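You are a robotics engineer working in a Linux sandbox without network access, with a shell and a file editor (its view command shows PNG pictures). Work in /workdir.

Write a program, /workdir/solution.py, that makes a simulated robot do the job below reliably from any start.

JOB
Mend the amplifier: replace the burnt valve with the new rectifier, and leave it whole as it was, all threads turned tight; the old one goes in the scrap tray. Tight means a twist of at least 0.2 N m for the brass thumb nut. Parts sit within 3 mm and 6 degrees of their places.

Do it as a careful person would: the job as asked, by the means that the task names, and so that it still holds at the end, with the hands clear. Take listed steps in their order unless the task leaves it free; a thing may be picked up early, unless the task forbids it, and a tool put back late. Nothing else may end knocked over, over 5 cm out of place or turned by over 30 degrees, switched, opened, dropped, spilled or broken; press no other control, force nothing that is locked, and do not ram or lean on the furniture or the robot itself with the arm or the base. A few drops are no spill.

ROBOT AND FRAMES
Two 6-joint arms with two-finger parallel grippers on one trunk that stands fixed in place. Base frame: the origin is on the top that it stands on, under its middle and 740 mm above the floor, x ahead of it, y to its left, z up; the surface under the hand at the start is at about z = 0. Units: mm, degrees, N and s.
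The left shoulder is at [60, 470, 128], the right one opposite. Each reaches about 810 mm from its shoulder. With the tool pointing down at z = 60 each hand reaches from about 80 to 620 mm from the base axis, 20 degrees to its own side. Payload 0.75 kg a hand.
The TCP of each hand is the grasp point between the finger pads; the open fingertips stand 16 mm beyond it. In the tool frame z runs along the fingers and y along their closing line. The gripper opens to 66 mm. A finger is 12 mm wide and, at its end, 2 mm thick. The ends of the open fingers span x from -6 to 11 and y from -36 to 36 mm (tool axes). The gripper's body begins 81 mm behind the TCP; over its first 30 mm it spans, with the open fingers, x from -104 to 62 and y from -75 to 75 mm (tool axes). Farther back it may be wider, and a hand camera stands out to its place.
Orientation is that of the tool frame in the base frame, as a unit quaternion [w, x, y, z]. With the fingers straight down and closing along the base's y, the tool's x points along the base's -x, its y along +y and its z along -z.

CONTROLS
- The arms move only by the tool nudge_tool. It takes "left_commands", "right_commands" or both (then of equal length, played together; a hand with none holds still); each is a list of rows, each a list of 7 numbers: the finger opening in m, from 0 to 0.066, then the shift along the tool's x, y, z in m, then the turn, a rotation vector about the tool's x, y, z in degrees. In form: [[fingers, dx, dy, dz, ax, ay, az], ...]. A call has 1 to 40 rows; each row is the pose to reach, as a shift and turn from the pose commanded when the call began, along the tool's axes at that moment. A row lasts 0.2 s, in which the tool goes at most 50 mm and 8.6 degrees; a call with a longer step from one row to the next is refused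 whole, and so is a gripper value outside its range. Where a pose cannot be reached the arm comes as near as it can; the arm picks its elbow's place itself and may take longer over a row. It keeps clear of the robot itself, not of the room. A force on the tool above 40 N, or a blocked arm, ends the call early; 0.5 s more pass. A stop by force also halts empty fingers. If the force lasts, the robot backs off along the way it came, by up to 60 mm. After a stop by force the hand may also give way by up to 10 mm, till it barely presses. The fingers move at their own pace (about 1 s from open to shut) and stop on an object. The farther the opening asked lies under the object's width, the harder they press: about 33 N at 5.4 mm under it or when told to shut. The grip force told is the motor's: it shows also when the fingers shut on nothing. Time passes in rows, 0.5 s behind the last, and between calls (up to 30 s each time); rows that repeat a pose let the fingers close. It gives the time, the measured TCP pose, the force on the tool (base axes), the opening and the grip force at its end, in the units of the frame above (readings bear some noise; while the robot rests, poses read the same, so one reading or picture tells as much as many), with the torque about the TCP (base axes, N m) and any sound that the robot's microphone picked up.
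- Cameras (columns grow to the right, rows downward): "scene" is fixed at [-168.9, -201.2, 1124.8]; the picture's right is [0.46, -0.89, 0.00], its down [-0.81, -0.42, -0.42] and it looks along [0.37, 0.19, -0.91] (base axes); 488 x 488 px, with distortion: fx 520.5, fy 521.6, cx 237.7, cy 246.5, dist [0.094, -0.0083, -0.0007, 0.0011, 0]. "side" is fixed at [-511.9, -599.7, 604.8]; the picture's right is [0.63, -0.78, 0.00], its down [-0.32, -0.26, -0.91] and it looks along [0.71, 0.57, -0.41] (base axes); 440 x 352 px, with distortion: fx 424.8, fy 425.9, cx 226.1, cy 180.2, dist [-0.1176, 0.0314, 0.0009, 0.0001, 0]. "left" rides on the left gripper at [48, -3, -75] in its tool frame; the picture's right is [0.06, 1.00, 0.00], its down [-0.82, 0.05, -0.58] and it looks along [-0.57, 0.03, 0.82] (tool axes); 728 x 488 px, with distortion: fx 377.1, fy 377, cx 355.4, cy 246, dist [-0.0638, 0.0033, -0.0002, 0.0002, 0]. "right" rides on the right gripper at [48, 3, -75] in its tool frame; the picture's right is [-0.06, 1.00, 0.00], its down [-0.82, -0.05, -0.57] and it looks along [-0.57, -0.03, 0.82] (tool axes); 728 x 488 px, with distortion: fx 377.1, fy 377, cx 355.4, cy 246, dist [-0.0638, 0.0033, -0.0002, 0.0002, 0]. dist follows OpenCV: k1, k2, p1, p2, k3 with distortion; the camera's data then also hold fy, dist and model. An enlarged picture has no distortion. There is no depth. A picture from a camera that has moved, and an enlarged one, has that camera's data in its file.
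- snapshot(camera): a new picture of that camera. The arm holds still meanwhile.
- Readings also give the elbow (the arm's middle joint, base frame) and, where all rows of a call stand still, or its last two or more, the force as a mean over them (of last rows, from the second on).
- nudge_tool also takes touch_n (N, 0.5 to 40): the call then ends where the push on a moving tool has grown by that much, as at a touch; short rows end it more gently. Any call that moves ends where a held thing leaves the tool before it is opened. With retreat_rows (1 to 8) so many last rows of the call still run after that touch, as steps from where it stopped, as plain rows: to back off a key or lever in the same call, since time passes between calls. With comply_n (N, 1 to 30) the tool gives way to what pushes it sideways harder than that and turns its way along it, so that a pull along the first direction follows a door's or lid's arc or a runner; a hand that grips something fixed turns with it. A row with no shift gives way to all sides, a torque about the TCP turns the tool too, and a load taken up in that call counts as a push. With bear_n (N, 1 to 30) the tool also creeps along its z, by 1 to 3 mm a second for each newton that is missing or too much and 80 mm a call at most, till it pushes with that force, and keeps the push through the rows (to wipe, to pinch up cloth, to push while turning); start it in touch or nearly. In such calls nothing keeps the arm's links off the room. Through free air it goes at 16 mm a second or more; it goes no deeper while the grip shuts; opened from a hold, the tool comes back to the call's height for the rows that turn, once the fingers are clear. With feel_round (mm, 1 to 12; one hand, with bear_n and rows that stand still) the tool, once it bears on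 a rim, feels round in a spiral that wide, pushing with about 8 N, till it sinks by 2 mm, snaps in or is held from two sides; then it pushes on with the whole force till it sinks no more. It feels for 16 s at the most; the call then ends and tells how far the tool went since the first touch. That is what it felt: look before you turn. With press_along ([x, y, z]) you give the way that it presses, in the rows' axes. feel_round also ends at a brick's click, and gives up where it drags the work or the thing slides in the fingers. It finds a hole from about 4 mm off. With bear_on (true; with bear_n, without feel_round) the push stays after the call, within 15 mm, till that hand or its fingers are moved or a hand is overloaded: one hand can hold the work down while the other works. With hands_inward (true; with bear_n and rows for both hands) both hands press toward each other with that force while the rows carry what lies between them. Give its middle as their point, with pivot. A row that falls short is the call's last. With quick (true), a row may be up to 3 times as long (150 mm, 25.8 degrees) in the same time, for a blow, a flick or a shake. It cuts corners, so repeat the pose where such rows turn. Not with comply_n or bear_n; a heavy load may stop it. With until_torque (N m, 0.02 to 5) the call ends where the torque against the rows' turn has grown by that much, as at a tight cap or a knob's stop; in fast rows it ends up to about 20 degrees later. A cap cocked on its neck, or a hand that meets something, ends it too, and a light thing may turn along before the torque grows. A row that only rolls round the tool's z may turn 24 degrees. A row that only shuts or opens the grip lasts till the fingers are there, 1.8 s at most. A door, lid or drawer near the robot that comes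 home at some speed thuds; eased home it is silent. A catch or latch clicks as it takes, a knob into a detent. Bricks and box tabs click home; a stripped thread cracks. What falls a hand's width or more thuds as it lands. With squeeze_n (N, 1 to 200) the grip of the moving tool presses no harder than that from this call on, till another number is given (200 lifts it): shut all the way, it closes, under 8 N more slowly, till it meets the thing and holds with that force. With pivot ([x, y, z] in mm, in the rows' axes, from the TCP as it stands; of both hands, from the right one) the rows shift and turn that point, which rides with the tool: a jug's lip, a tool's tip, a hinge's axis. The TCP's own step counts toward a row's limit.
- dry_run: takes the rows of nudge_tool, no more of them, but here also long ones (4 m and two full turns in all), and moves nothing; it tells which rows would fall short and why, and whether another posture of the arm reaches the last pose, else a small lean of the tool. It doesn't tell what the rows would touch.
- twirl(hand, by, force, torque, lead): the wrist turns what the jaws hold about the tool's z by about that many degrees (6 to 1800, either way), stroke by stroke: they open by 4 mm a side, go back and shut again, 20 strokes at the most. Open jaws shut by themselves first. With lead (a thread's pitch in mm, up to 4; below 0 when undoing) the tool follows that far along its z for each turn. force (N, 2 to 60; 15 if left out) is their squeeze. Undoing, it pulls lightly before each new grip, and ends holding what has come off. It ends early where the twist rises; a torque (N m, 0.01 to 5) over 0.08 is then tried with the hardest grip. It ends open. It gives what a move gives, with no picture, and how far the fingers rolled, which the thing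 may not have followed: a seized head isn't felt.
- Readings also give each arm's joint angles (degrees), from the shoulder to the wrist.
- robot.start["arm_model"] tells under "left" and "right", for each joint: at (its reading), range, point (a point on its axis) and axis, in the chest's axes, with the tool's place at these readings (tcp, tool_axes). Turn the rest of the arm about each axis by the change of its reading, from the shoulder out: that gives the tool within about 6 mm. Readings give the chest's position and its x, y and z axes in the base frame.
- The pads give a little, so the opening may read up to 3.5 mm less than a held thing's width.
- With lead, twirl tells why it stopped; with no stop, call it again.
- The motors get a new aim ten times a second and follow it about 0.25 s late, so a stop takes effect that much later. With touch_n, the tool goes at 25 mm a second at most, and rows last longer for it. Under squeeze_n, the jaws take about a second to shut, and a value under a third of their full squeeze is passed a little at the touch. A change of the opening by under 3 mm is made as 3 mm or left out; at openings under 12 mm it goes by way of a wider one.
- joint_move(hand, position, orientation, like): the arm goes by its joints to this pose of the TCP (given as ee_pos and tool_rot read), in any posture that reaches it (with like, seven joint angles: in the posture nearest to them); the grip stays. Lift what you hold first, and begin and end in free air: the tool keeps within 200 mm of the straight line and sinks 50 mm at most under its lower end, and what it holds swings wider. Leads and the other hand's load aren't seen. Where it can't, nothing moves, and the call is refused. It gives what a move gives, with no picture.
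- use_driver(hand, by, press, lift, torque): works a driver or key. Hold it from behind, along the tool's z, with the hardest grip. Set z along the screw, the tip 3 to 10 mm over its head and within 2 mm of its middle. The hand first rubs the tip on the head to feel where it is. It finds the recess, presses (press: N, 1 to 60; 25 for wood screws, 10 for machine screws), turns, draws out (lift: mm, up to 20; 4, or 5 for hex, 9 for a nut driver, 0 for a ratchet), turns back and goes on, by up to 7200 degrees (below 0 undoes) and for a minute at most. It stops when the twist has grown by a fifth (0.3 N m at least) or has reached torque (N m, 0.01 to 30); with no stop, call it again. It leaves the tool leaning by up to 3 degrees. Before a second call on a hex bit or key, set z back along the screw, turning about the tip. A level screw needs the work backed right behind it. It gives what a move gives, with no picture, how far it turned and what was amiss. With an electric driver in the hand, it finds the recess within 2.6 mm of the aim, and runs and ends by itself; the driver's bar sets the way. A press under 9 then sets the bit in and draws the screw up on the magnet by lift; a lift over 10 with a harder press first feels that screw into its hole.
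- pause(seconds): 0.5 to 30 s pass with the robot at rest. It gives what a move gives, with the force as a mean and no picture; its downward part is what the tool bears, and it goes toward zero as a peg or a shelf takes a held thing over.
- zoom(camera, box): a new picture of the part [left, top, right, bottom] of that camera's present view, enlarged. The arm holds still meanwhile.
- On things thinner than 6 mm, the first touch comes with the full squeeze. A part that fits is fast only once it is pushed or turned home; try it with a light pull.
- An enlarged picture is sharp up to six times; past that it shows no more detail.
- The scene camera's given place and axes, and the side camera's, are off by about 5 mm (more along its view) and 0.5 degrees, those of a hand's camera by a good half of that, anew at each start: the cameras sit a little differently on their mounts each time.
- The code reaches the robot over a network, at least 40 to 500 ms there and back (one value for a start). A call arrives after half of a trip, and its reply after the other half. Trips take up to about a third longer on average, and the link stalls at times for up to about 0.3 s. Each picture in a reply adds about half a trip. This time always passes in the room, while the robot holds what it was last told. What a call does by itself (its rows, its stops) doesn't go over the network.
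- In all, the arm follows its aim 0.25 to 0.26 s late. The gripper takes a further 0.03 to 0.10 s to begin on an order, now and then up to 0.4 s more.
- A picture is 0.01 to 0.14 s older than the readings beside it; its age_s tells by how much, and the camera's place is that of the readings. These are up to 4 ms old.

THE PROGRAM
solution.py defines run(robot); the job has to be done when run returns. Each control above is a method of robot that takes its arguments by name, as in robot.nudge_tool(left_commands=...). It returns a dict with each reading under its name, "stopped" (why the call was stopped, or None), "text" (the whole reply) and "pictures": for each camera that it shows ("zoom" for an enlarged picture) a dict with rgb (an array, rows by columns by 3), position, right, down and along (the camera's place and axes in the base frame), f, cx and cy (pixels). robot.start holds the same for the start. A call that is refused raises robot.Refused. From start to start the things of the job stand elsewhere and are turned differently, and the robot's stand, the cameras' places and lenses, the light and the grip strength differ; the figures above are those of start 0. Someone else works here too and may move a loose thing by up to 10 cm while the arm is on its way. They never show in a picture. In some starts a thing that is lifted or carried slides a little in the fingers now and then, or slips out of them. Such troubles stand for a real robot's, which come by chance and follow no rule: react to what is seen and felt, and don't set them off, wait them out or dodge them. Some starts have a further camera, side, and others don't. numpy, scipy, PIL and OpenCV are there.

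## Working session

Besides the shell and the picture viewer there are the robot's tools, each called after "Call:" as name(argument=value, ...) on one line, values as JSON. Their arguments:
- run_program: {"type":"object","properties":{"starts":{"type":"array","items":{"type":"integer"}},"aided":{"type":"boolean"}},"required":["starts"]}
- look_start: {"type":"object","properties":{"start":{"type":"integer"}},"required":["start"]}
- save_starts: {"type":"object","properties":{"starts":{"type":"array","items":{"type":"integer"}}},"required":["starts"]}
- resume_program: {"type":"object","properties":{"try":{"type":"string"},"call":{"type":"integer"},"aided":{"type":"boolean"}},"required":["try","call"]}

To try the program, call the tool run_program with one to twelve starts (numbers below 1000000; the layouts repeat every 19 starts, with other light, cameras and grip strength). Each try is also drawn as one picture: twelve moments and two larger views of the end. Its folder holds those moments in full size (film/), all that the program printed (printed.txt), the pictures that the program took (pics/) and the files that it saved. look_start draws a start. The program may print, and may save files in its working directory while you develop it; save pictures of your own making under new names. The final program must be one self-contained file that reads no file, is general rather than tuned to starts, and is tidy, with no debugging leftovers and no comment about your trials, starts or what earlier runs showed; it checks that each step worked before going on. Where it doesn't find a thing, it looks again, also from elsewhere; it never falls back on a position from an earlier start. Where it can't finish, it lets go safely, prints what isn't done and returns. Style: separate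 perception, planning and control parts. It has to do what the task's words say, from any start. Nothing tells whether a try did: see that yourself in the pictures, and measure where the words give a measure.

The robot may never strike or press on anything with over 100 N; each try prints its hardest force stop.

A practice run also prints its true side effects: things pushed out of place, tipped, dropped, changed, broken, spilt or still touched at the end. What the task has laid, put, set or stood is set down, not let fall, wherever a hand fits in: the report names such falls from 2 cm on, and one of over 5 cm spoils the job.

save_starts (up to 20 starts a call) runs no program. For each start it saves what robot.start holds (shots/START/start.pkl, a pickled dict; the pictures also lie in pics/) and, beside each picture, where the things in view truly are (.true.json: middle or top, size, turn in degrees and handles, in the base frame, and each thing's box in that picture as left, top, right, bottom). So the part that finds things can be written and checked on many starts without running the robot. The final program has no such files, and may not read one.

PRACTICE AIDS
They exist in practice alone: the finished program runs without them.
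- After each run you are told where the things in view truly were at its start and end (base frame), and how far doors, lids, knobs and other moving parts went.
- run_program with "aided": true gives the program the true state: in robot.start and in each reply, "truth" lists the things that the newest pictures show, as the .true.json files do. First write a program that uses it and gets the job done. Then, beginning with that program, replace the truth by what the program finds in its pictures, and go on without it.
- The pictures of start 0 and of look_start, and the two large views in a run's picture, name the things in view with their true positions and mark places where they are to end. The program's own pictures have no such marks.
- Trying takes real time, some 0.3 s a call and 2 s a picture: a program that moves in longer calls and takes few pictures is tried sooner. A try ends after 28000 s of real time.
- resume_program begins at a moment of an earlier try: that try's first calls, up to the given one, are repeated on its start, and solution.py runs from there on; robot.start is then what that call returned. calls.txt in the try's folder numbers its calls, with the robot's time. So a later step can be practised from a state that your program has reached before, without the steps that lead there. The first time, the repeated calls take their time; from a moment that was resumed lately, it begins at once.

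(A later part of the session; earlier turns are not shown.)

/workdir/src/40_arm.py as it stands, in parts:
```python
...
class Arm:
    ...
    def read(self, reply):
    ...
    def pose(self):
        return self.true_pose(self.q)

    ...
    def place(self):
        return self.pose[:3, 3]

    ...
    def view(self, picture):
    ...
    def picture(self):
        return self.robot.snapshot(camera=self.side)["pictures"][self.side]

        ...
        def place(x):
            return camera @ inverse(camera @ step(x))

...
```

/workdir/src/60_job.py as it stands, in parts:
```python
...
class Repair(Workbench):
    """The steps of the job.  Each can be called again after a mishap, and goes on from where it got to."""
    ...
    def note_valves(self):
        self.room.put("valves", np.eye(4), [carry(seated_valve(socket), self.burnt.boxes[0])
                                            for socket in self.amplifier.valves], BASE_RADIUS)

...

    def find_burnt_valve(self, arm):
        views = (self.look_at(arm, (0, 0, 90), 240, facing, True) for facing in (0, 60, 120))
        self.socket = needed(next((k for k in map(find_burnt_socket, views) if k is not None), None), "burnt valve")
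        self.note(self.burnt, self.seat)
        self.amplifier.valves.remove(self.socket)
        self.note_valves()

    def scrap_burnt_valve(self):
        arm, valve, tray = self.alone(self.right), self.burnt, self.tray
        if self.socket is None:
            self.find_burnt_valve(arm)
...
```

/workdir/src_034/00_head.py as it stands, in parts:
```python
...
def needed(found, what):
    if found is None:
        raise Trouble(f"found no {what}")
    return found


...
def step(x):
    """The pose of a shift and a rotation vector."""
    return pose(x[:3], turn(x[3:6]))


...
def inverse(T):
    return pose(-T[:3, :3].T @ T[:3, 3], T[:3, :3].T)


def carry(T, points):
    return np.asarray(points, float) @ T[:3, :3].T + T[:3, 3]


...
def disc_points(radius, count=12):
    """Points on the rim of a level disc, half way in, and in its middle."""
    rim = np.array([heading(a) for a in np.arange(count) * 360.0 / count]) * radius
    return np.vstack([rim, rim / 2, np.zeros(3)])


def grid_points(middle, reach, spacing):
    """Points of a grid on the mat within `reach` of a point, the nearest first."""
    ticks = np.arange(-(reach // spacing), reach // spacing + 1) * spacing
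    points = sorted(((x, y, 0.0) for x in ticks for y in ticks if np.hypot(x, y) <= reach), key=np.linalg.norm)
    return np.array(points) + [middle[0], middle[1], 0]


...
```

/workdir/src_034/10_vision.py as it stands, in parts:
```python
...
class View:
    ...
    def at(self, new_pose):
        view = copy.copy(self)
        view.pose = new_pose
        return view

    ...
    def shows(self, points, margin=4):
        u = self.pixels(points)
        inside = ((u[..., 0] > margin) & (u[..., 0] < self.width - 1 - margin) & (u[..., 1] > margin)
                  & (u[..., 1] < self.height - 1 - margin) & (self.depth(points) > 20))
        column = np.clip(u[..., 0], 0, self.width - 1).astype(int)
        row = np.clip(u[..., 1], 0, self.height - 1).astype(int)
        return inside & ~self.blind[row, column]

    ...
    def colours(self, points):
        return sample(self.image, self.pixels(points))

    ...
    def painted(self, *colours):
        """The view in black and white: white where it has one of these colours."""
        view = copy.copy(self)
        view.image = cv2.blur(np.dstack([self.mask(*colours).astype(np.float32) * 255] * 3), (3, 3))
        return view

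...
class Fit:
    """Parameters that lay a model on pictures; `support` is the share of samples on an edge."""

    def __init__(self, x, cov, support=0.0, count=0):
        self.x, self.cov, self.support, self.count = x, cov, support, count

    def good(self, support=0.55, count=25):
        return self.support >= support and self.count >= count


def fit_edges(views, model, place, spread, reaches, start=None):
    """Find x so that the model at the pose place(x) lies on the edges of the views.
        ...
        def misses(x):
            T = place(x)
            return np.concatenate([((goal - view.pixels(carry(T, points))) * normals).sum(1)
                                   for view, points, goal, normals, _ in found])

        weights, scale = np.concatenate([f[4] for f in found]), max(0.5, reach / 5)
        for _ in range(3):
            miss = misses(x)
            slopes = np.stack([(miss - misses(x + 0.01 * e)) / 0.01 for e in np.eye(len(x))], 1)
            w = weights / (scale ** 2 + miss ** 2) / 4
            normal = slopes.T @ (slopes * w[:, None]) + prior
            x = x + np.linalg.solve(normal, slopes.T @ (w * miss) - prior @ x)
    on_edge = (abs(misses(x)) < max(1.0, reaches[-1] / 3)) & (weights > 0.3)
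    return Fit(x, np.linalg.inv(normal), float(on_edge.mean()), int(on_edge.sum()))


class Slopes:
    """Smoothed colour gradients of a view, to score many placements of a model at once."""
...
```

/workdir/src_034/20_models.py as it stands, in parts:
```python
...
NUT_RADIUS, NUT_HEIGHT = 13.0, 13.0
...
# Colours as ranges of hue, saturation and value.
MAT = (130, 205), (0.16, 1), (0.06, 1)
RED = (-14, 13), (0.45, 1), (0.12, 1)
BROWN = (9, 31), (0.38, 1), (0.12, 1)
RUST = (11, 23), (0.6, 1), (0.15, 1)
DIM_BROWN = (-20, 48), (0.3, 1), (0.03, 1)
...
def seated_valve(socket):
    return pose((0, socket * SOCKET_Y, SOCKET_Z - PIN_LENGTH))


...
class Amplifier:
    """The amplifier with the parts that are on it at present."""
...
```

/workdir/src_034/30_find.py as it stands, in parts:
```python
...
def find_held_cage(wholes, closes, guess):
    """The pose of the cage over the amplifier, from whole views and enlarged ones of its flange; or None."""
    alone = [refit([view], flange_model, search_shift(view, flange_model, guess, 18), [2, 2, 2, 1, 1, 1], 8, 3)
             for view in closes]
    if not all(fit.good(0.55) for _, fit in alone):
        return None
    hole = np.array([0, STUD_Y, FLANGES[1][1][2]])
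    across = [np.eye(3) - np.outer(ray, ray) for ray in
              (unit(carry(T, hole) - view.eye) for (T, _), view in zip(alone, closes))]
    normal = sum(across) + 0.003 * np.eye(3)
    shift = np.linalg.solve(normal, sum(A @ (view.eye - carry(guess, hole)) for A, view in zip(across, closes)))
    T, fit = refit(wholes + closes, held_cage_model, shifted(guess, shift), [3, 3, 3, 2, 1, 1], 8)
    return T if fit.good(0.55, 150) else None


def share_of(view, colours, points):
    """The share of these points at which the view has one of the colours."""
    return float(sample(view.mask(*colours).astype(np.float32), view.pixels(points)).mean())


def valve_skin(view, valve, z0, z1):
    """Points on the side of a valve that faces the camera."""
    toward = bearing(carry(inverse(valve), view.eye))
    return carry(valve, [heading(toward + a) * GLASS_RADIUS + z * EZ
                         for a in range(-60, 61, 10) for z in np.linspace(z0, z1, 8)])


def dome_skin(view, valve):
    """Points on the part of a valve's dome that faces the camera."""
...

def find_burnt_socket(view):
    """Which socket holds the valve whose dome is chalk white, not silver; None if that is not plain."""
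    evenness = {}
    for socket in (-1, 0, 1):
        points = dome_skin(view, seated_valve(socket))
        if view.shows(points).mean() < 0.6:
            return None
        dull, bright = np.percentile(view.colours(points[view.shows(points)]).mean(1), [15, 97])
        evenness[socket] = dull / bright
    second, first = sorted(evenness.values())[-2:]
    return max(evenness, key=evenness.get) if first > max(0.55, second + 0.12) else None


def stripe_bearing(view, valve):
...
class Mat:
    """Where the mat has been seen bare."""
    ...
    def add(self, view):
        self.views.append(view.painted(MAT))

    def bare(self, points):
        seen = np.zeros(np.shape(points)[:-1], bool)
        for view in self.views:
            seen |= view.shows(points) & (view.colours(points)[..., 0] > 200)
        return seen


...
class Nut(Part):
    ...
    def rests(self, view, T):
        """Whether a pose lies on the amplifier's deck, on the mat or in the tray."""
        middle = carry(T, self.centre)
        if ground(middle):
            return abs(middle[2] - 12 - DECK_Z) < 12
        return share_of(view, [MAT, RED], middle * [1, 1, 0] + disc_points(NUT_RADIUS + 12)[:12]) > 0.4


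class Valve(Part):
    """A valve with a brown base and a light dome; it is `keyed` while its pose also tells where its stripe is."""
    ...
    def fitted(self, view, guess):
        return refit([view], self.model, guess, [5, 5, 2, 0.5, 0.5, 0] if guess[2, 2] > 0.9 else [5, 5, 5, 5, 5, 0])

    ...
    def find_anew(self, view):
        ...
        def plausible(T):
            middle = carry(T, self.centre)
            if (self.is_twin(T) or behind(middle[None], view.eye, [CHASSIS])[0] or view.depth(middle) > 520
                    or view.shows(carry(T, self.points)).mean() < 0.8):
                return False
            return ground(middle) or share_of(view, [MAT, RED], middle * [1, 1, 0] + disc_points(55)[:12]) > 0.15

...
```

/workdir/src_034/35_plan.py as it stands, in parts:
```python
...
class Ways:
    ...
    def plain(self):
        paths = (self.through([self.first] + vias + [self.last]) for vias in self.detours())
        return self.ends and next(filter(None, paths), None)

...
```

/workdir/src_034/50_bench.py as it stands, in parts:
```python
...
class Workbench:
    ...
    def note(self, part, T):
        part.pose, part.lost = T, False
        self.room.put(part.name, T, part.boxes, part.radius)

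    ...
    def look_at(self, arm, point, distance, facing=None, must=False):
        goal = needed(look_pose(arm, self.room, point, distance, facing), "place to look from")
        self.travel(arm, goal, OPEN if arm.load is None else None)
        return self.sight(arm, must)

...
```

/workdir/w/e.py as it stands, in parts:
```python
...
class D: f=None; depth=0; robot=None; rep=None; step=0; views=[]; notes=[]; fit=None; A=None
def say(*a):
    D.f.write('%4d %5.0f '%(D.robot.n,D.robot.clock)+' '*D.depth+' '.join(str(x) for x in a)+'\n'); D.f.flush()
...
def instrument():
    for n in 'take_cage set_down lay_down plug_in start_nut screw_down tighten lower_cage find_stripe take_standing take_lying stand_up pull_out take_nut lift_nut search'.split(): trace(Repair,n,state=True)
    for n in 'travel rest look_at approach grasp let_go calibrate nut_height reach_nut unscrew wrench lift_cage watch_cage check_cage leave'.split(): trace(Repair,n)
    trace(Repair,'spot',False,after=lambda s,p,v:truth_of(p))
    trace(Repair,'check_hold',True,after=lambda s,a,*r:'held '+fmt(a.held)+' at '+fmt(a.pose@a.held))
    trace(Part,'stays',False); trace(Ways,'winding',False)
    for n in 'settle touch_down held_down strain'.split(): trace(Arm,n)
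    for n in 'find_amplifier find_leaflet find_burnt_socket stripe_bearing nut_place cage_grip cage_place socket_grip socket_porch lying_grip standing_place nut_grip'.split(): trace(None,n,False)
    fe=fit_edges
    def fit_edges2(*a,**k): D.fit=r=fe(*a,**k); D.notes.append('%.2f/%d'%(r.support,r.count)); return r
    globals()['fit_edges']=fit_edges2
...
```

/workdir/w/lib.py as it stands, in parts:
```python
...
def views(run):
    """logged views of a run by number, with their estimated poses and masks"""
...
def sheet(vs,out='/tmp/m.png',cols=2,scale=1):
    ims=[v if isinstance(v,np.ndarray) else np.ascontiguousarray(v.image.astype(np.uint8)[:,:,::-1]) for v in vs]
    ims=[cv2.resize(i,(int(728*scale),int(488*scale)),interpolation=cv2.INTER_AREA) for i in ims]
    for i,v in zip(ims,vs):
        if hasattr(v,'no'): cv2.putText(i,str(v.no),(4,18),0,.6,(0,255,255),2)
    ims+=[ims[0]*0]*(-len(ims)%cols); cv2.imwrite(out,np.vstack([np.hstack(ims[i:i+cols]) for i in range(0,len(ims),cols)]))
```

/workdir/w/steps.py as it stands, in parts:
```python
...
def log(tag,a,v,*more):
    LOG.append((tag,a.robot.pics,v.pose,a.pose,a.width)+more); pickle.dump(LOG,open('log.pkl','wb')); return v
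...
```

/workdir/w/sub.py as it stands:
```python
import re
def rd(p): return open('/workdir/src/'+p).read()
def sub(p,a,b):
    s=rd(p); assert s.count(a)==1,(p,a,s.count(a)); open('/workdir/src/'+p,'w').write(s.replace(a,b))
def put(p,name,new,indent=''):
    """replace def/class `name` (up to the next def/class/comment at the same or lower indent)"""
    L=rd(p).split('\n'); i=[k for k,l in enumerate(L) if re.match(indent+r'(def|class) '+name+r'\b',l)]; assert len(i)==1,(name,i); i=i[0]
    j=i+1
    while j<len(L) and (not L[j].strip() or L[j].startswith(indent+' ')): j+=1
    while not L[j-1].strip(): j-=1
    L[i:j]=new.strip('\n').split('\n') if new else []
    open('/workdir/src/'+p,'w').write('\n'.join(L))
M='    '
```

View /tmp/m.png

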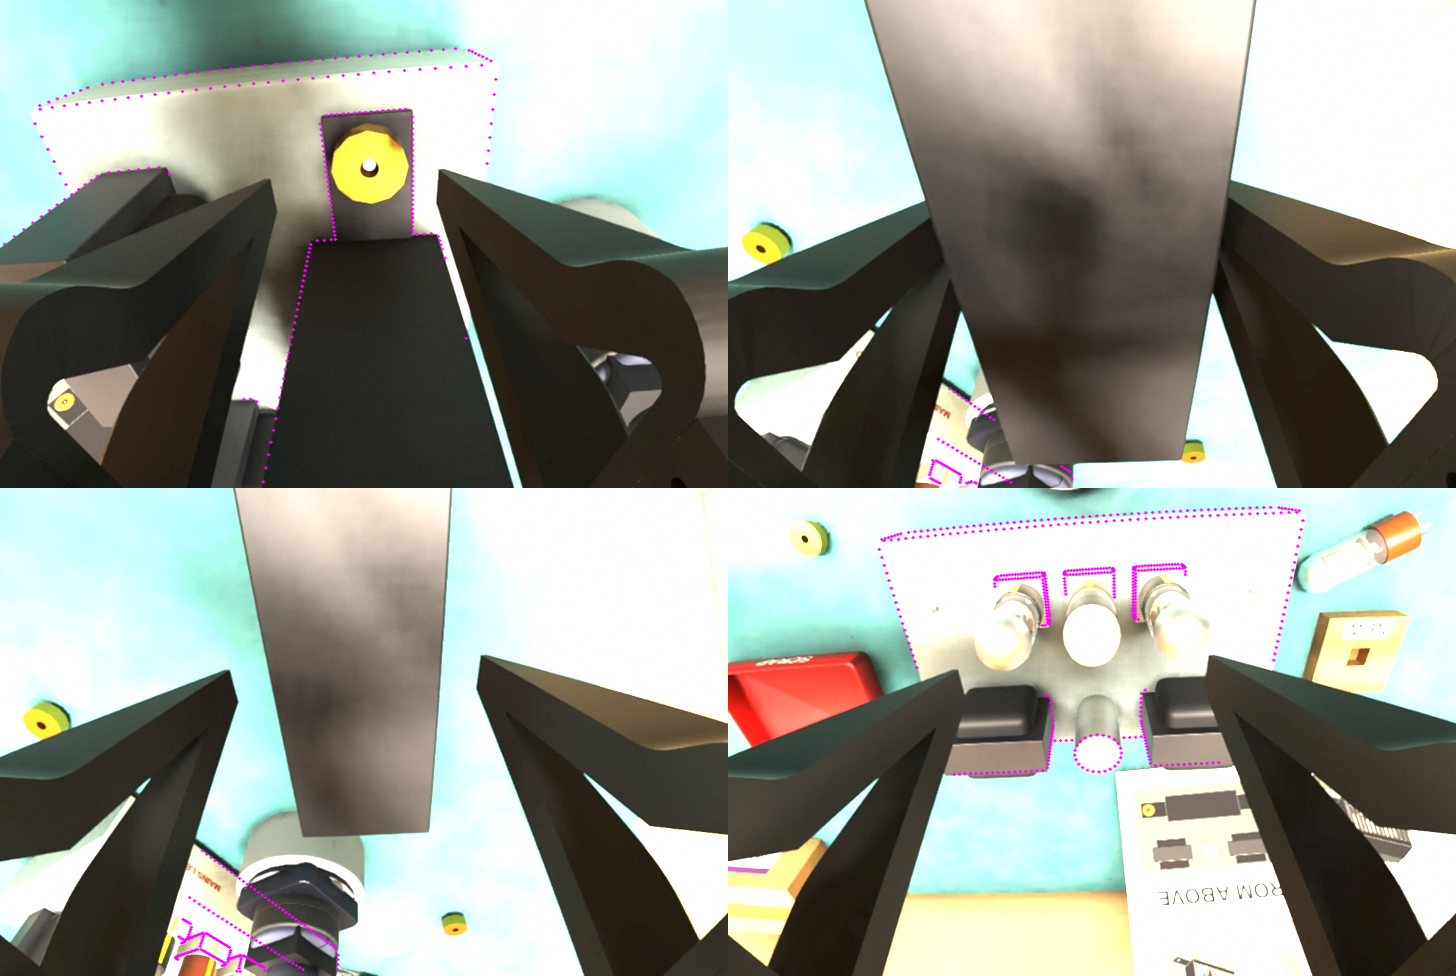

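```bash
cd /workdir && cat > /tmp/ed3.py <<'E'
exec(open('/workdir/w/sub.py').read())
sub('10_vision.py','''    on_edge = (abs(misses(x)) < max(1.0, reaches[-1] / 3)) & (weights > 0.3)
    return Fit(x, np.linalg.inv(normal), float(on_edge.mean()), int(on_edge.sum()))
''','''    on_edge = (abs(misses(x)) < max(1.0, reaches[-1] / 3)) & (weights > 0.3)
    glaring = np.concatenate([view.colours(carry(place(x), points)).min(1) > 240 for view, points, *_ in found])
    telling = max((on_edge | ~glaring).sum(), 0.6 * len(on_edge))
    return Fit(x, np.linalg.inv(normal), float(on_edge.sum() / telling), int(on_edge.sum()))
''')
sub('10_vision.py','''    """Parameters that lay a model on pictures; `support` is the share of samples on an edge."""''','''    """Parameters that lay a model on pictures; `support` is the share of samples, glare aside, on an edge."""''')
sub('30_find.py','return T if fit.good(0.55, 150) else None','return T if fit.good(0.38, 150) else None')
E
python3 /tmp/ed3.py; cat > /tmp/v2.py <<'E'
exec(open('/workdir/w/lib.py').read())
V=views('034_start78')
for no in (15,24,25,26,27,28,29,30):
    v=V[no]; a=Amplifier(); a.__dict__.update(v.l['amp'])
    f=fit_edges([v],a,lambda x:v.pose@inverse(v.pose@step(x)),[1.5,1.5,1.5,.5,.5,.5],(9,5,3,2))
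    out=[no,round(f.support,2),f.count]
    if no>25:
        v=v.at(v.pose@step(f.x))
        out+=[find_burnt_socket(v),[np.percentile(v.colours(dome_skin(v,seated_valve(s))).mean(1),[15,97]).round() for s in(-1,0,1)]]
        b=Valve('b'); T,ft=b.fitted(v,seated_valve(0)); out+=[T[:3,3].round(1),round(ft.support,2),ft.count,share_of(v,[DIM_BROWN],valve_skin(v,T,15,33))]
    print(*out)
print(sum(Mat.bare(type('m',(),{'views':[V[n].painted(MAT)]}),grid_points((0,-200),200,20.)).sum() for n in (2,3,4)))
sheet([V[n] for n in (1,2,3,4)]+[V[n].painted(MAT) for n in (3,4)],scale=.7)
E
OMP_NUM_THREADS=1 python3 /tmp/v2.py
```

```text
15 0.88 173
24 0.35 15
25 0.45 53
26 0.75 218 None [array([233., 255.]), array([254., 255.]), array([235., 255.])] [ 1.7 -0.2 51.9] 0.83 84 0.048292893916368484
27 0.78 226 0 [array([219., 255.]), array([254., 255.]), array([221., 255.])] [ 1.9 -0.1 51.3] 0.83 89 0.42902082204818726
28 0.76 220 None [array([229., 255.]), array([254., 255.]), array([233., 255.])] [ 2.  -0.  51.2] 0.82 84 0.22927621006965637
29 0.75 217 None [array([229., 255.]), array([254., 255.]), array([232., 255.])] [ 1.9  0.  51.5] 0.85 91 0.20752891898155212
30 0.7 202 None [array([233., 255.]), array([254., 255.]), array([241., 255.])] [ 1.8 -0.1 51.6] 0.81 84 0.10150615870952606
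118Traceback (most recent call last):
  File "/tmp/v2.py", line 13, in <module>
    sheet([V[n] for n in (1,2,3,4)]+[V[n].painted(MAT) for n in (3,4)],scale=.7)
           ~^^^
  File "<string>", line 43, in __missing__
StopIteration
```

View /tmp/m.png

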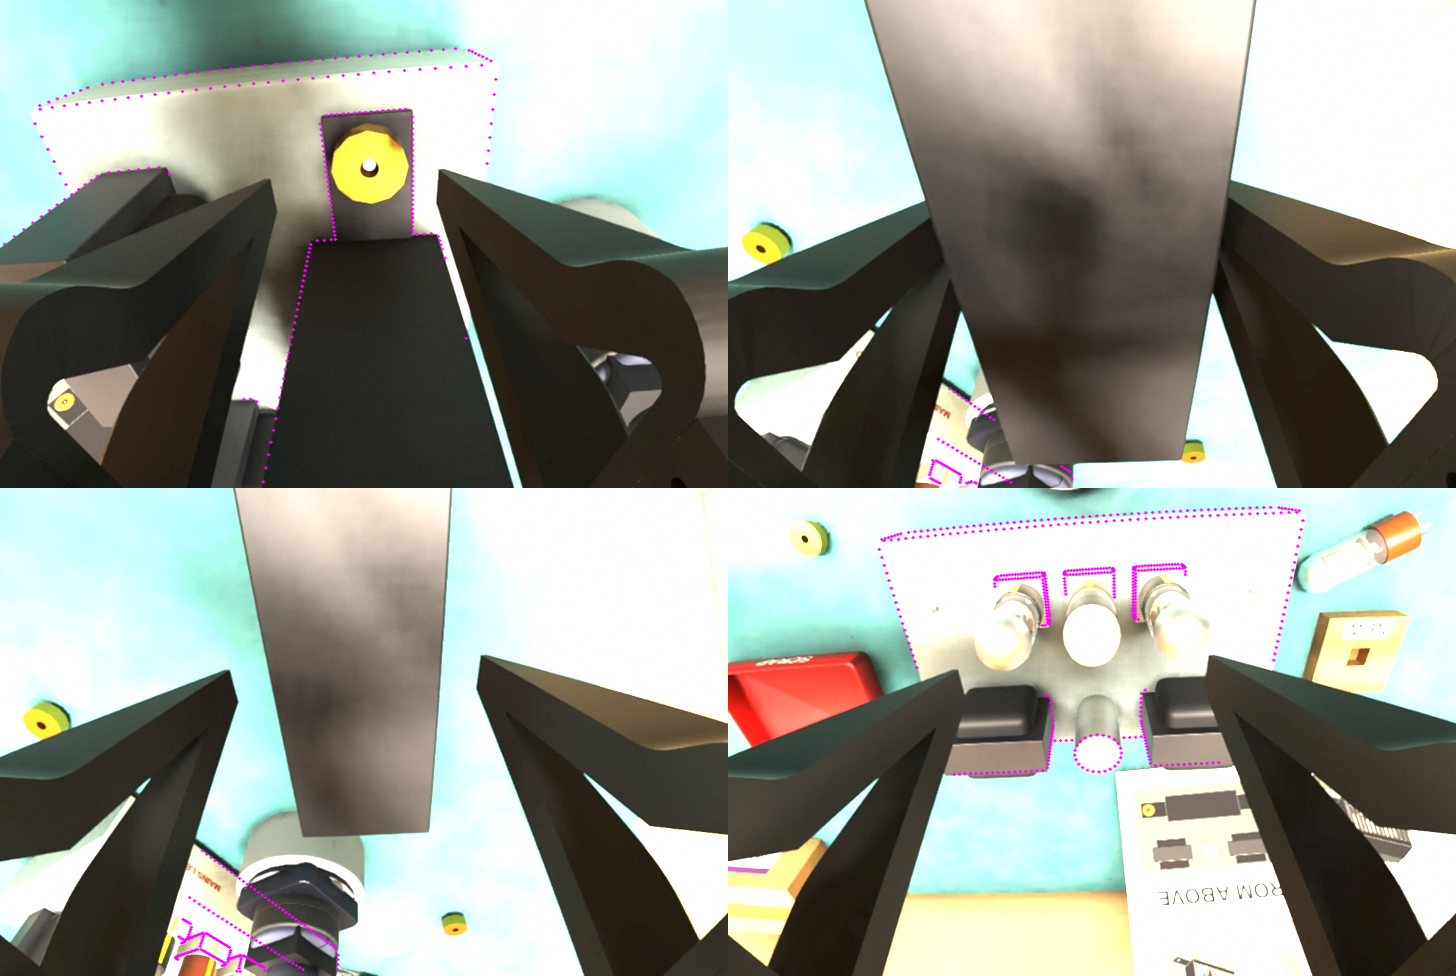

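```bash
cd /workdir && cat > /tmp/v3.py <<'E'
exec(open('/workdir/w/lib.py').read())
import re
for run in sorted(glob.glob('runs/03[0-4]_*')):
    if not os.path.exists(run+'/log.txt'): continue
    t=open(run+'/log.txt').read()
    for no in re.findall(r'=find_burnt_socket pic(\d+)',t):
        v=views(run[5:])[int(no)]; e=[]
        for s in(-1,0,1):
            p=dome_skin(v,seated_valve(s)); d,b=np.percentile(v.colours(p[v.shows(p)]).mean(1),[15,97]); e.append(round(float(1-d/b),2))
        print(run[5:],e,end='; ')
V=views('034_start78'); print([ (l['no'],l['side']) for l in V.L][:12])
sheet([V[n] for n in (2,3,4)]+[V[n].painted(MAT) for n in (2,3,4)],scale=.6,cols=3)
E
OMP_NUM_THREADS=1 python3 /tmp/v3.py
```

```text
032_start57 [0.58, 0.13, 0.59]; 032_start60 [0.65, 0.3, 0.68]; 032_start61 [0.6, 0.2, 0.62]; 032_start63 [0.57, 0.14, 0.57]; 032_start65 [0.62, 0.35, 0.62]; 032_start66 [0.59, 0.11, 0.55]; 032_start67 [0.55, 0.11, 0.5]; 032_start68 [0.66, 0.31, 0.64]; 032_start69 [0.56, 0.2, 0.55]; 032_start70 [0.46, 0.01, 0.47]; 032_start72 [0.56, 0.13, 0.6]; 032_start73 [0.58, 0.13, 0.58]; 034_start67 [0.5, 0.07, 0.51]; 034_start68 [0.59, 0.12, 0.6]; 034_start74 [0.53, 0.09, 0.5]; 034_start75 [0.58, 0.14, 0.6]; 034_start76 [0.63, 0.19, 0.64]; 034_start77 [0.53, 0.1, 0.53]; 034_start79 [0.65, 0.33, 0.65]; 034_start80 [0.6, 0.15, 0.62]; 034_start81 [0.55, 0.18, 0.55]; 034_start82 [0.61, 0.38, 0.63]; 034_start83 [0.57, 0.19, 0.59]; [(2, 'right'), (3, 'right'), (4, 'right'), (6, 'left'), (7, 'left'), (8, 'left'), (9, 'left'), (10, 'left'), (11, 'left'), (12, 'left'), (13, 'left'), (14, 'left')]
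```

View /tmp/m.png

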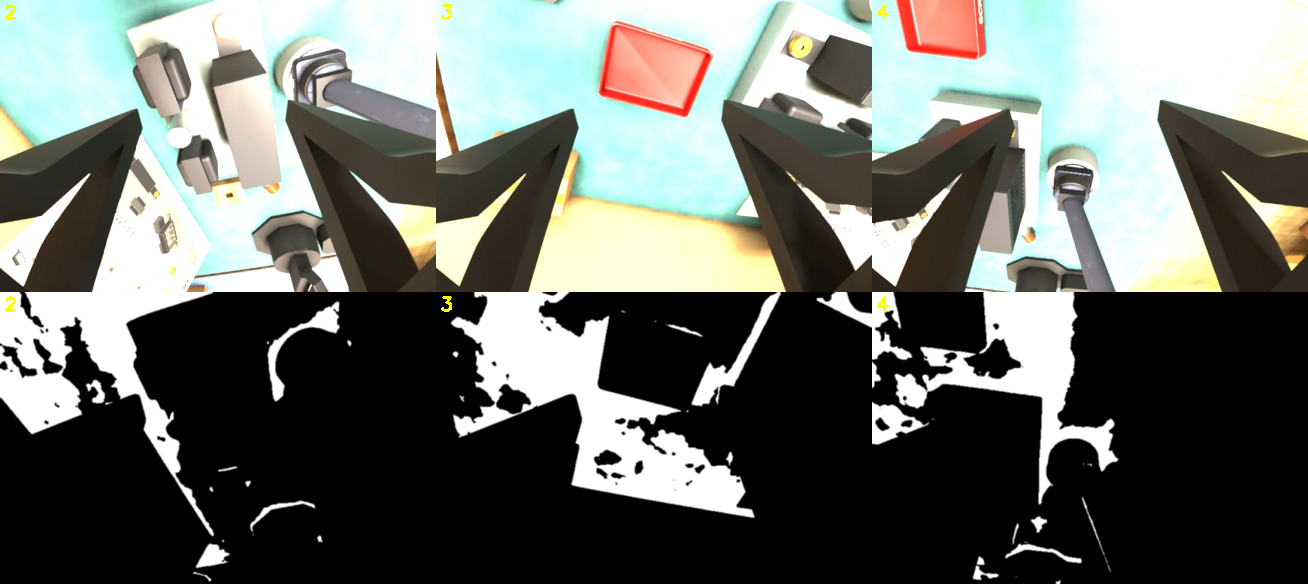

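```bash
cd /workdir && cat > /tmp/ed4.py <<'E'
exec(open('/workdir/w/sub.py').read())
sub('10_vision.py','''        """The view in black and white: white where it has one of these colours."""''','''        """The view in black and grey: grey where it has one of these colours."""''')
sub('10_vision.py','astype(np.float32) * 255] * 3)','astype(np.float32) * 200] * 3)')
sub('30_find.py','[..., 0] > 200)','[..., 0] > 160)')
sub('20_models.py','''MAT = (130, 205), (0.16, 1), (0.06, 1)
''','''MAT = (130, 205), (0.16, 1), (0.06, 1)
PALE_MAT = (150, 200), (0.04, 1), (0.98, 1)
''')
sub('30_find.py','view.painted(MAT)','view.painted(MAT, PALE_MAT)')
sub('30_find.py','''        return share_of(view, [MAT, RED], middle * [1, 1, 0] + disc_points(NUT_RADIUS + 12)[:12]) > 0.4''','''        return share_of_floor(view, middle, NUT_RADIUS + 12) > 0.4''')
sub('30_find.py','''share_of(view, [MAT, RED], middle * [1, 1, 0] + disc_points(55)[:12]) > 0.15''','''share_of_floor(view, middle, 55) > 0.15''')
sub('30_find.py','''def valve_skin(''','''def share_of_floor(view, middle, radius):
    """The share of a ring round a point at which the view shows the mat or the tray."""
    return share_of(view, [MAT, PALE_MAT, RED], middle * [1, 1, 0] + disc_points(radius)[:12])


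def valve_skin(''')
put('30_find.py','find_burnt_socket','''
def find_burnt_socket(view):
    """Which socket holds the valve whose dome is an even chalk white, not silver; None if that is not plain."""
    contrasts = {}
    for socket in (-1, 0, 1):
        points = dome_skin(view, seated_valve(socket))
        if view.shows(points).mean() < 0.6:
            return None
        dull, bright = np.percentile(view.colours(points[view.shows(points)]).mean(1), [15, 97])
        contrasts[socket] = 1 - dull / bright
    least, second, _ = sorted(contrasts.values())
    return min(contrasts, key=contrasts.get) if least < 0.82 * second - 0.03 else None
''')
put('60_job.py','find_burnt_valve','''
    def find_burnt_valve(self, arm):
        for facing in (0, 60, 120):
            with contextlib.suppress(Trouble):
                if self.socket is None:
                    self.socket = find_burnt_socket(self.look_at(arm, (0, 0, 90), 240, facing, True))
        self.amplifier.valves.remove(needed(self.socket, "burnt valve"))
        self.note(self.burnt, self.seat)
        self.note_valves()
''',M)
E
python3 /tmp/ed4.py; sed -i "s/unscrew wrench lift_cage/unscrew wrench meets_flange push_home_ lift_cage/; s/ push_home_//" w/e.py
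cat >> w/e.py <<'E'
def _more():
    w=Repair.wrench
    def wrench(s,arm,*a):
        r=w(s,arm,*a); arm.picture(); t=D.robot.truth.get('nut%+d'%arm.end,{}); say('TWIST',arm.side[0],a[0],r.round(2).tolist(),'yaw',t.get('yaw'),'z',t.get('centre',[0,0,0])[2]); return r
    Repair.wrench=wrench
_more()
E
python3 w/build.py && python3 w/lint.py | head; OMP_NUM_THREADS=1 timeout 500 python3 w/fake.py 3 2>&1 | tail -5; python3 w/build.py w/e.py
```

```text
undefined y in top 0
undefined box in top 0
undefined force in top 0
unused local T in misses 392
unused local twist in search_camera_turn 432
unused local side in valve_model 628
unused local toward in valve_skin 738
unused local radius in find 887
unused local plausible in find_anew 938
unused local tips in hand_points 1053
3 None [0 0 0 0 1] 0:2c/0p/6s/0cpu 1:17c/9p/21s/1cpu 2:45c/5p/156s/4cpu 3:46c/5p/160s/5cpu 4:27c/5p/35s/4cpu [[-25.0, 212.0], [-50.0, -212.0], [-245.0, -250.0]] 5:31c/6p/48s/2cpu TROUBLE found no grip for the rectifier @take_lying>approach>plan>needed FAILED put the new rectifier in
    HIT (249, 'left', ['valves']) [ -3.  11. 124.]
    HIT (250, 'left', ['valves']) [ -3.  12. 124.]
```

```bash
cd /workdir && cat w/fake.py | head -120
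```

```text
# kinematic stand-in for the simulator: checks flow and plans, not perception
exec(open('/workdir/w/lib.py').read())
import traceback
class FRobot:
    class Refused(Exception): pass
    def __init__(s,L,seed=None):
        s.start,T,s.A,arms,s.room=layout(L); s.B=pose(s.A); s.rng=np.random.default_rng(seed or 0); s.seed=seed
        s.room.take('cage'); s.room.take('tray'); s.room.put('tray',pose((100,-280,0)),TRAY_WALLS)
        s.room.put('carton',pose((350,-460,0)),[((-60,-85,0),(60,85,80))]); s.room.put('carton2',pose((340,800,0)),[((-70,-105,0),(70,105,100))])
        s.room.put('valves',np.eye(4),[((0,y,52),(0,y,146)) for y in(-46,46)],14.9); s.room.put('sock',np.eye(4),SOCKETS)
        s.arms={a.side:a for a in arms}; s.w={'left':66.,'right':66.}; s.hold={'left':None,'right':None}
        for a in arms: a.q=a.chain.solve(a.read_pose)
        r=T['rectifier']; c=np.array(r['centre'])-s.A
        s.leaf=pose((np.array(T['leaflet']['centre'])-s.A)*[1,1,0])@spin(T['leaflet']['yaw']+90)@pose((-96,0,0),turn([0,28,0]))
        s.P={'rectifier':lying(c,r['yaw']-90+4)@spin(s.rng.uniform(0,360)),'burnt valve':seated_valve(0),'valve cage':np.eye(4),'left thumb nut':on_stud(1,53),'right thumb nut':on_stud(-1,53),'scrap tray':pose((100,-280,0)),'stand':pose((70,230,0))}
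        s.parts={p.name:p for p in(Cage(),Valve('rectifier'),Valve('burnt valve'),Nut('left thumb nut'),Nut('right thumb nut'))}
        s.cmd={}; s.n=s.pics=0; s.t=0; s.hits=[]; s.thread={'left thumb nut':True,'right thumb nut':True}; s.events=[]
    def reply(s,stopped=None):
        r={'stopped':stopped,'text':''}; s.n+=1
        for k,a in s.arms.items():
            T=a.chain.forward(a.q); x,y,z,w=Rotation.from_matrix(T[:3,:3]).as_quat(); q=np.zeros(7); q[JOINTS]=a.q
            r.update({k+'_ee_pos':T[:3,3],k+'_tool_rot':[w,x,y,z],k+'_joint angles':q,k+'_force':[0,0,0],k+'_ft_torque':[0,0,0],k+'_grip_width':s.w[k],k+'_gripper_force':0})
        return r
    def pause(s,seconds): s.t+=seconds; return s.reply()
    def snapshot(s,camera,name=None):
        s.pics+=1; s.n+=1; a=s.arms[camera]; C=a.chain.forward(a.q)@a.rated_mount; p=dict(s.start['pictures'][camera]); p.update(position=C[:3,3],right=C[:3,0],down=C[:3,1],along=C[:3,2]); return {'pictures':{name or camera:p}}
    def zoom(s,camera,box): return s.snapshot(camera,'zoom')
    def drop(s,k):
        n,held=s.hold[k]; s.hold[k]=None; T=s.P[n]
        if 'nut' in n:
            if s.thread[n]: return
            e=1 if T[1,3]>0 else -1
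            if np.linalg.norm(T[:2,3]-[0,e*112])<3 and T[2,3]<63: s.P[n]=on_stud(e,59); s.thread[n]=True
            else: s.P[n]=pose(np.r_[T[:2,3],ground(T[:3,3])])
        elif n=='valve cage': s.P[n]=shifted(level(T),(ground(T[:3,3])-50-T[2,3])*EZ)
        elif T[2,2]>.98 and np.linalg.norm(T[:2,3])<8: s.P[n]=pose((0,0,52),level(T)[:3,:3])
        elif T[2,2]>.98 and T[2,3]<5: s.P[n]=shifted(level(T),-T[2,3]*EZ)
        else: c=carry(T,47*EZ); s.P[n]=lying(c,bearing(T[:3,2]),14.5+ground(c)+4*(abs(c[0]-100)<50 and abs(c[1]+280)<70))
    def nudge_tool(s,left_commands=None,right_commands=None,until_torque=None,squeeze_n=None):
        k='left' if left_commands else 'right'; rows=np.array(left_commands or right_commands); a=s.arms[k]; T0=s.cmd.pop(k,a.chain.forward(a.q)); assert 1<=len(rows)<=40
        last=np.eye(4); s.t+=.2*len(rows)+.8
        for r in rows:
            X=step(np.r_[r[1:4]*1000,r[4:]]); d=step_of(inverse(last)@X); last=X
            if np.linalg.norm(d[:3])>50 or np.linalg.norm(d[3:])>(24 if np.linalg.norm(d[:5])<1e-6 else 8.6): raise s.Refused('step %s'%d)
        last=np.eye(4)
        for r in rows:
            X=step(np.r_[r[1:4]*1000,r[4:]]); d=step_of(inverse(last)@X); last=X
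            q=a.chain.solve(T0@X)
            if q is None or a.chain.room(q)<-4: s.hits.append((s.n,k,'limit',q)); continue
            H=a.true_pose(q); h=s.hold[k]; w=r[0]*1000
            if h:
                n=h[0]
                if 'nut' in n and d[5]>5 and abs(abs(s.P[n][1,3])-112)<1.5 and abs(s.P[n][0,3])<1.5 and s.P[n][2,3]<59.3 and not s.thread[n]: s.thread[n]=True; s.P[n]=on_stud(np.sign(s.P[n][1,3]),59)
                if 'nut' in n and s.thread[n]:
                    z=s.P[n][2,3]-d[5]/360*.95; s.P[n][2,3]=min(max(z,53),59.05)
                    if z<53 and until_torque: return s.reply('stopped: the torque grew')
                    if d[2]<-2:
                        if z>59: s.thread[n]=False
                        else: s.cmd[k]=T0@step(np.r_[rows[-1,1:4]*1000,rows[-1,4:]]); return s.reply()
                else:
                    T=H@h[1]; f=ground(T[:3,3]); low=f-50 if n=='valve cage' else (59 if 'nut' in n and abs(abs(T[1,3])-112)<4 and f else 52 if f and 'nut' not in n else f)
                    if T[2,2]>.98 and T[2,3]<low: q=a.joints_for(shifted(H,(low-T[2,3])*EZ)); H=a.true_pose(q)
                    s.P[n]=H@h[1]
            a.q=q
            if h and w>s.parts[h[0]].width: s.drop(k)
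            elif not h:
                for n,p in s.parts.items():
                    g=carry(inverse(s.P[n]),H[:3,3]); top=p.points[:,2].max()
                    if w<p.width<=s.w[k] and np.linalg.norm(g[:2])<10 and (20<g[2]<top+10 if 'nut' not in n else 10<g[2]<26): s.hold[k]=(n,inverse(H)@s.P[n]); break
            s.w[k]=s.parts[s.hold[k][0]].width if s.hold[k] else w
            pts=hand_points(s.w[k]); room=copy.copy(s.room); room.things=dict(room.things)
            for n,p in s.parts.items():
                if np.linalg.norm(carry(s.P[n],p.points.mean(0))-H[:3,3])>70 and n not in[x[0] for x in s.hold.values() if x]: room.put(n,s.P[n],p.boxes,p.radius)
            o=s.arms['left' if k=='right' else 'right']; room.put('other',o.pose,[((-104,-75,-200),(62,75,16))])
            if abs(H[0,3])<5 and abs(abs(H[1,3])-112)<4 and H[2,3]<125: room.take('valve cage')
            if clearance(a,q,room,pts)<=0:
                s.hits.append((s.n,k,[n for n in room.things if clearance(a,q,room,pts,[m for m in room.things if m!=n],False)<=0],H[:3,3].round()))
            if s.hold[k] and s.hold[k][0]!='valve cage':
                lp=carry(s.P[s.hold[k][0]],s.parts[s.hold[k][0]].points)
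                bad=[n for n in room.things if n not in('sock','amp','tray') and room.distances(lp,[m for m in room.things if m!=n]).min()<=0]
                if bad: s.hits.append((s.n,k,'load',bad,H[:3,3].round()))
            elif s.hold[k]:
                lp=carry(shifted(s.P['valve cage'],EZ),s.parts['valve cage'].points)
                bad=[n for n in room.things if n not in('sock','valves','rectifier','burnt valve') and room.distances(lp,[m for m in room.things if m!=n]).min()<=0]
                if bad: s.hits.append((s.n,k,'load',bad,H[:3,3].round()))
        s.cmd[k]=T0@X
        return s.reply()
def patch(R):
    G=globals()
    G['find_amplifier']=lambda views:R.B; G['find_leaflet']=lambda v:R.leaf; G['find_burnt_socket']=lambda v:0
    G['PLAY']=np.zeros(6)+1e-6
    Arm.calibrate_mount=lambda s,p:True
    Arm.sight=lambda s,m,v:len(seen_edges(v,m,np.eye(4))[0])>80
    def find(s,v):
        T=R.P[s.name]; pts=carry(T,s.points); amp=[((-44,-139,0),(124,139,49.5))]+CORES
        return (level(T) if 'nut' in s.name else T if s.name!='rectifier' or s.keyed else T@spin(77)).copy() if (v.shows(pts)&~behind(pts,v.eye,amp)).mean()>(.6 if s.name!='valve cage' else .3) and v.depth(pts).mean()<560 else None
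    Part.stays=lambda s,v:np.linalg.norm(carry(R.P[s.name],s.centre)-s.middle)<3.5
    for c in(Box,Cage,Nut,Valve): c.find=find
    Box.stays=lambda s,v:np.linalg.norm(s.pose[:2,3]-R.P[s.name][:2,3])<15
    Mat.add=lambda s,v:s.views.append(v)
    def bare(s,points):
        P=np.reshape(points,(-1,3)); seen=np.zeros(len(P),bool)
        for v in s.views: seen|=v.shows(P)&~behind(P,v.eye,[CHASSIS,CAGE]+CORES)
        return (seen&(R.room.distances(P)>3)&(P[:,0]+R.A[0]>-205)&(P[:,0]+R.A[0]<520)).reshape(np.shape(points)[:-1])
    Mat.bare=bare
    def check_hold(s,arm,view,closely=None): arm.held=inverse(arm.pose)@R.P[arm.load.name] if not(isinstance(arm.load,Valve) and not arm.load.keyed) else arm.held; return True
    Workbench.check_hold=check_hold
    def refit(views,model,guess,*a):
        if model is nut_model: return R.P['left thumb nut' if guess[1,3]>0 else 'right thumb nut'].copy(),Fit(0,0,1,200)
        if model is cage_model: return R.P['valve cage'].copy(),Fit(0,0,(views[0].shows(carry(R.P['valve cage'],(0,112,53))))*1.,200)
        return guess,Fit(0,0,1,200)
    G['refit']=refit; G['find_held_cage']=lambda w,c,g:R.P['valve cage'].copy() if all(v.shows(carry(R.P['valve cage'],(0,112,53))) for v in w) else None
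    def sb(v,T):
        b=bearing(carry(inverse(T)@R.P['rectifier'],(-15,0,20))); return b if abs(wrap(b-bearing(carry(inverse(T),v.eye))))<62 else None
    G['stripe_bearing']=sb
def go(L,seed=None,hook=None):
    R=FRobot(L,seed); patch(R); rep=Repair(R); out=[]
    rec=Workbench.recover
    def recover(s): e=sys.exc_info(); out.append('TROUBLE %s @%s'%(e[1],'>'.join(f.name for f in traceback.extract_tb(e[2])[2:]))); rec(s)
    rep.recover=lambda:recover(rep)
```

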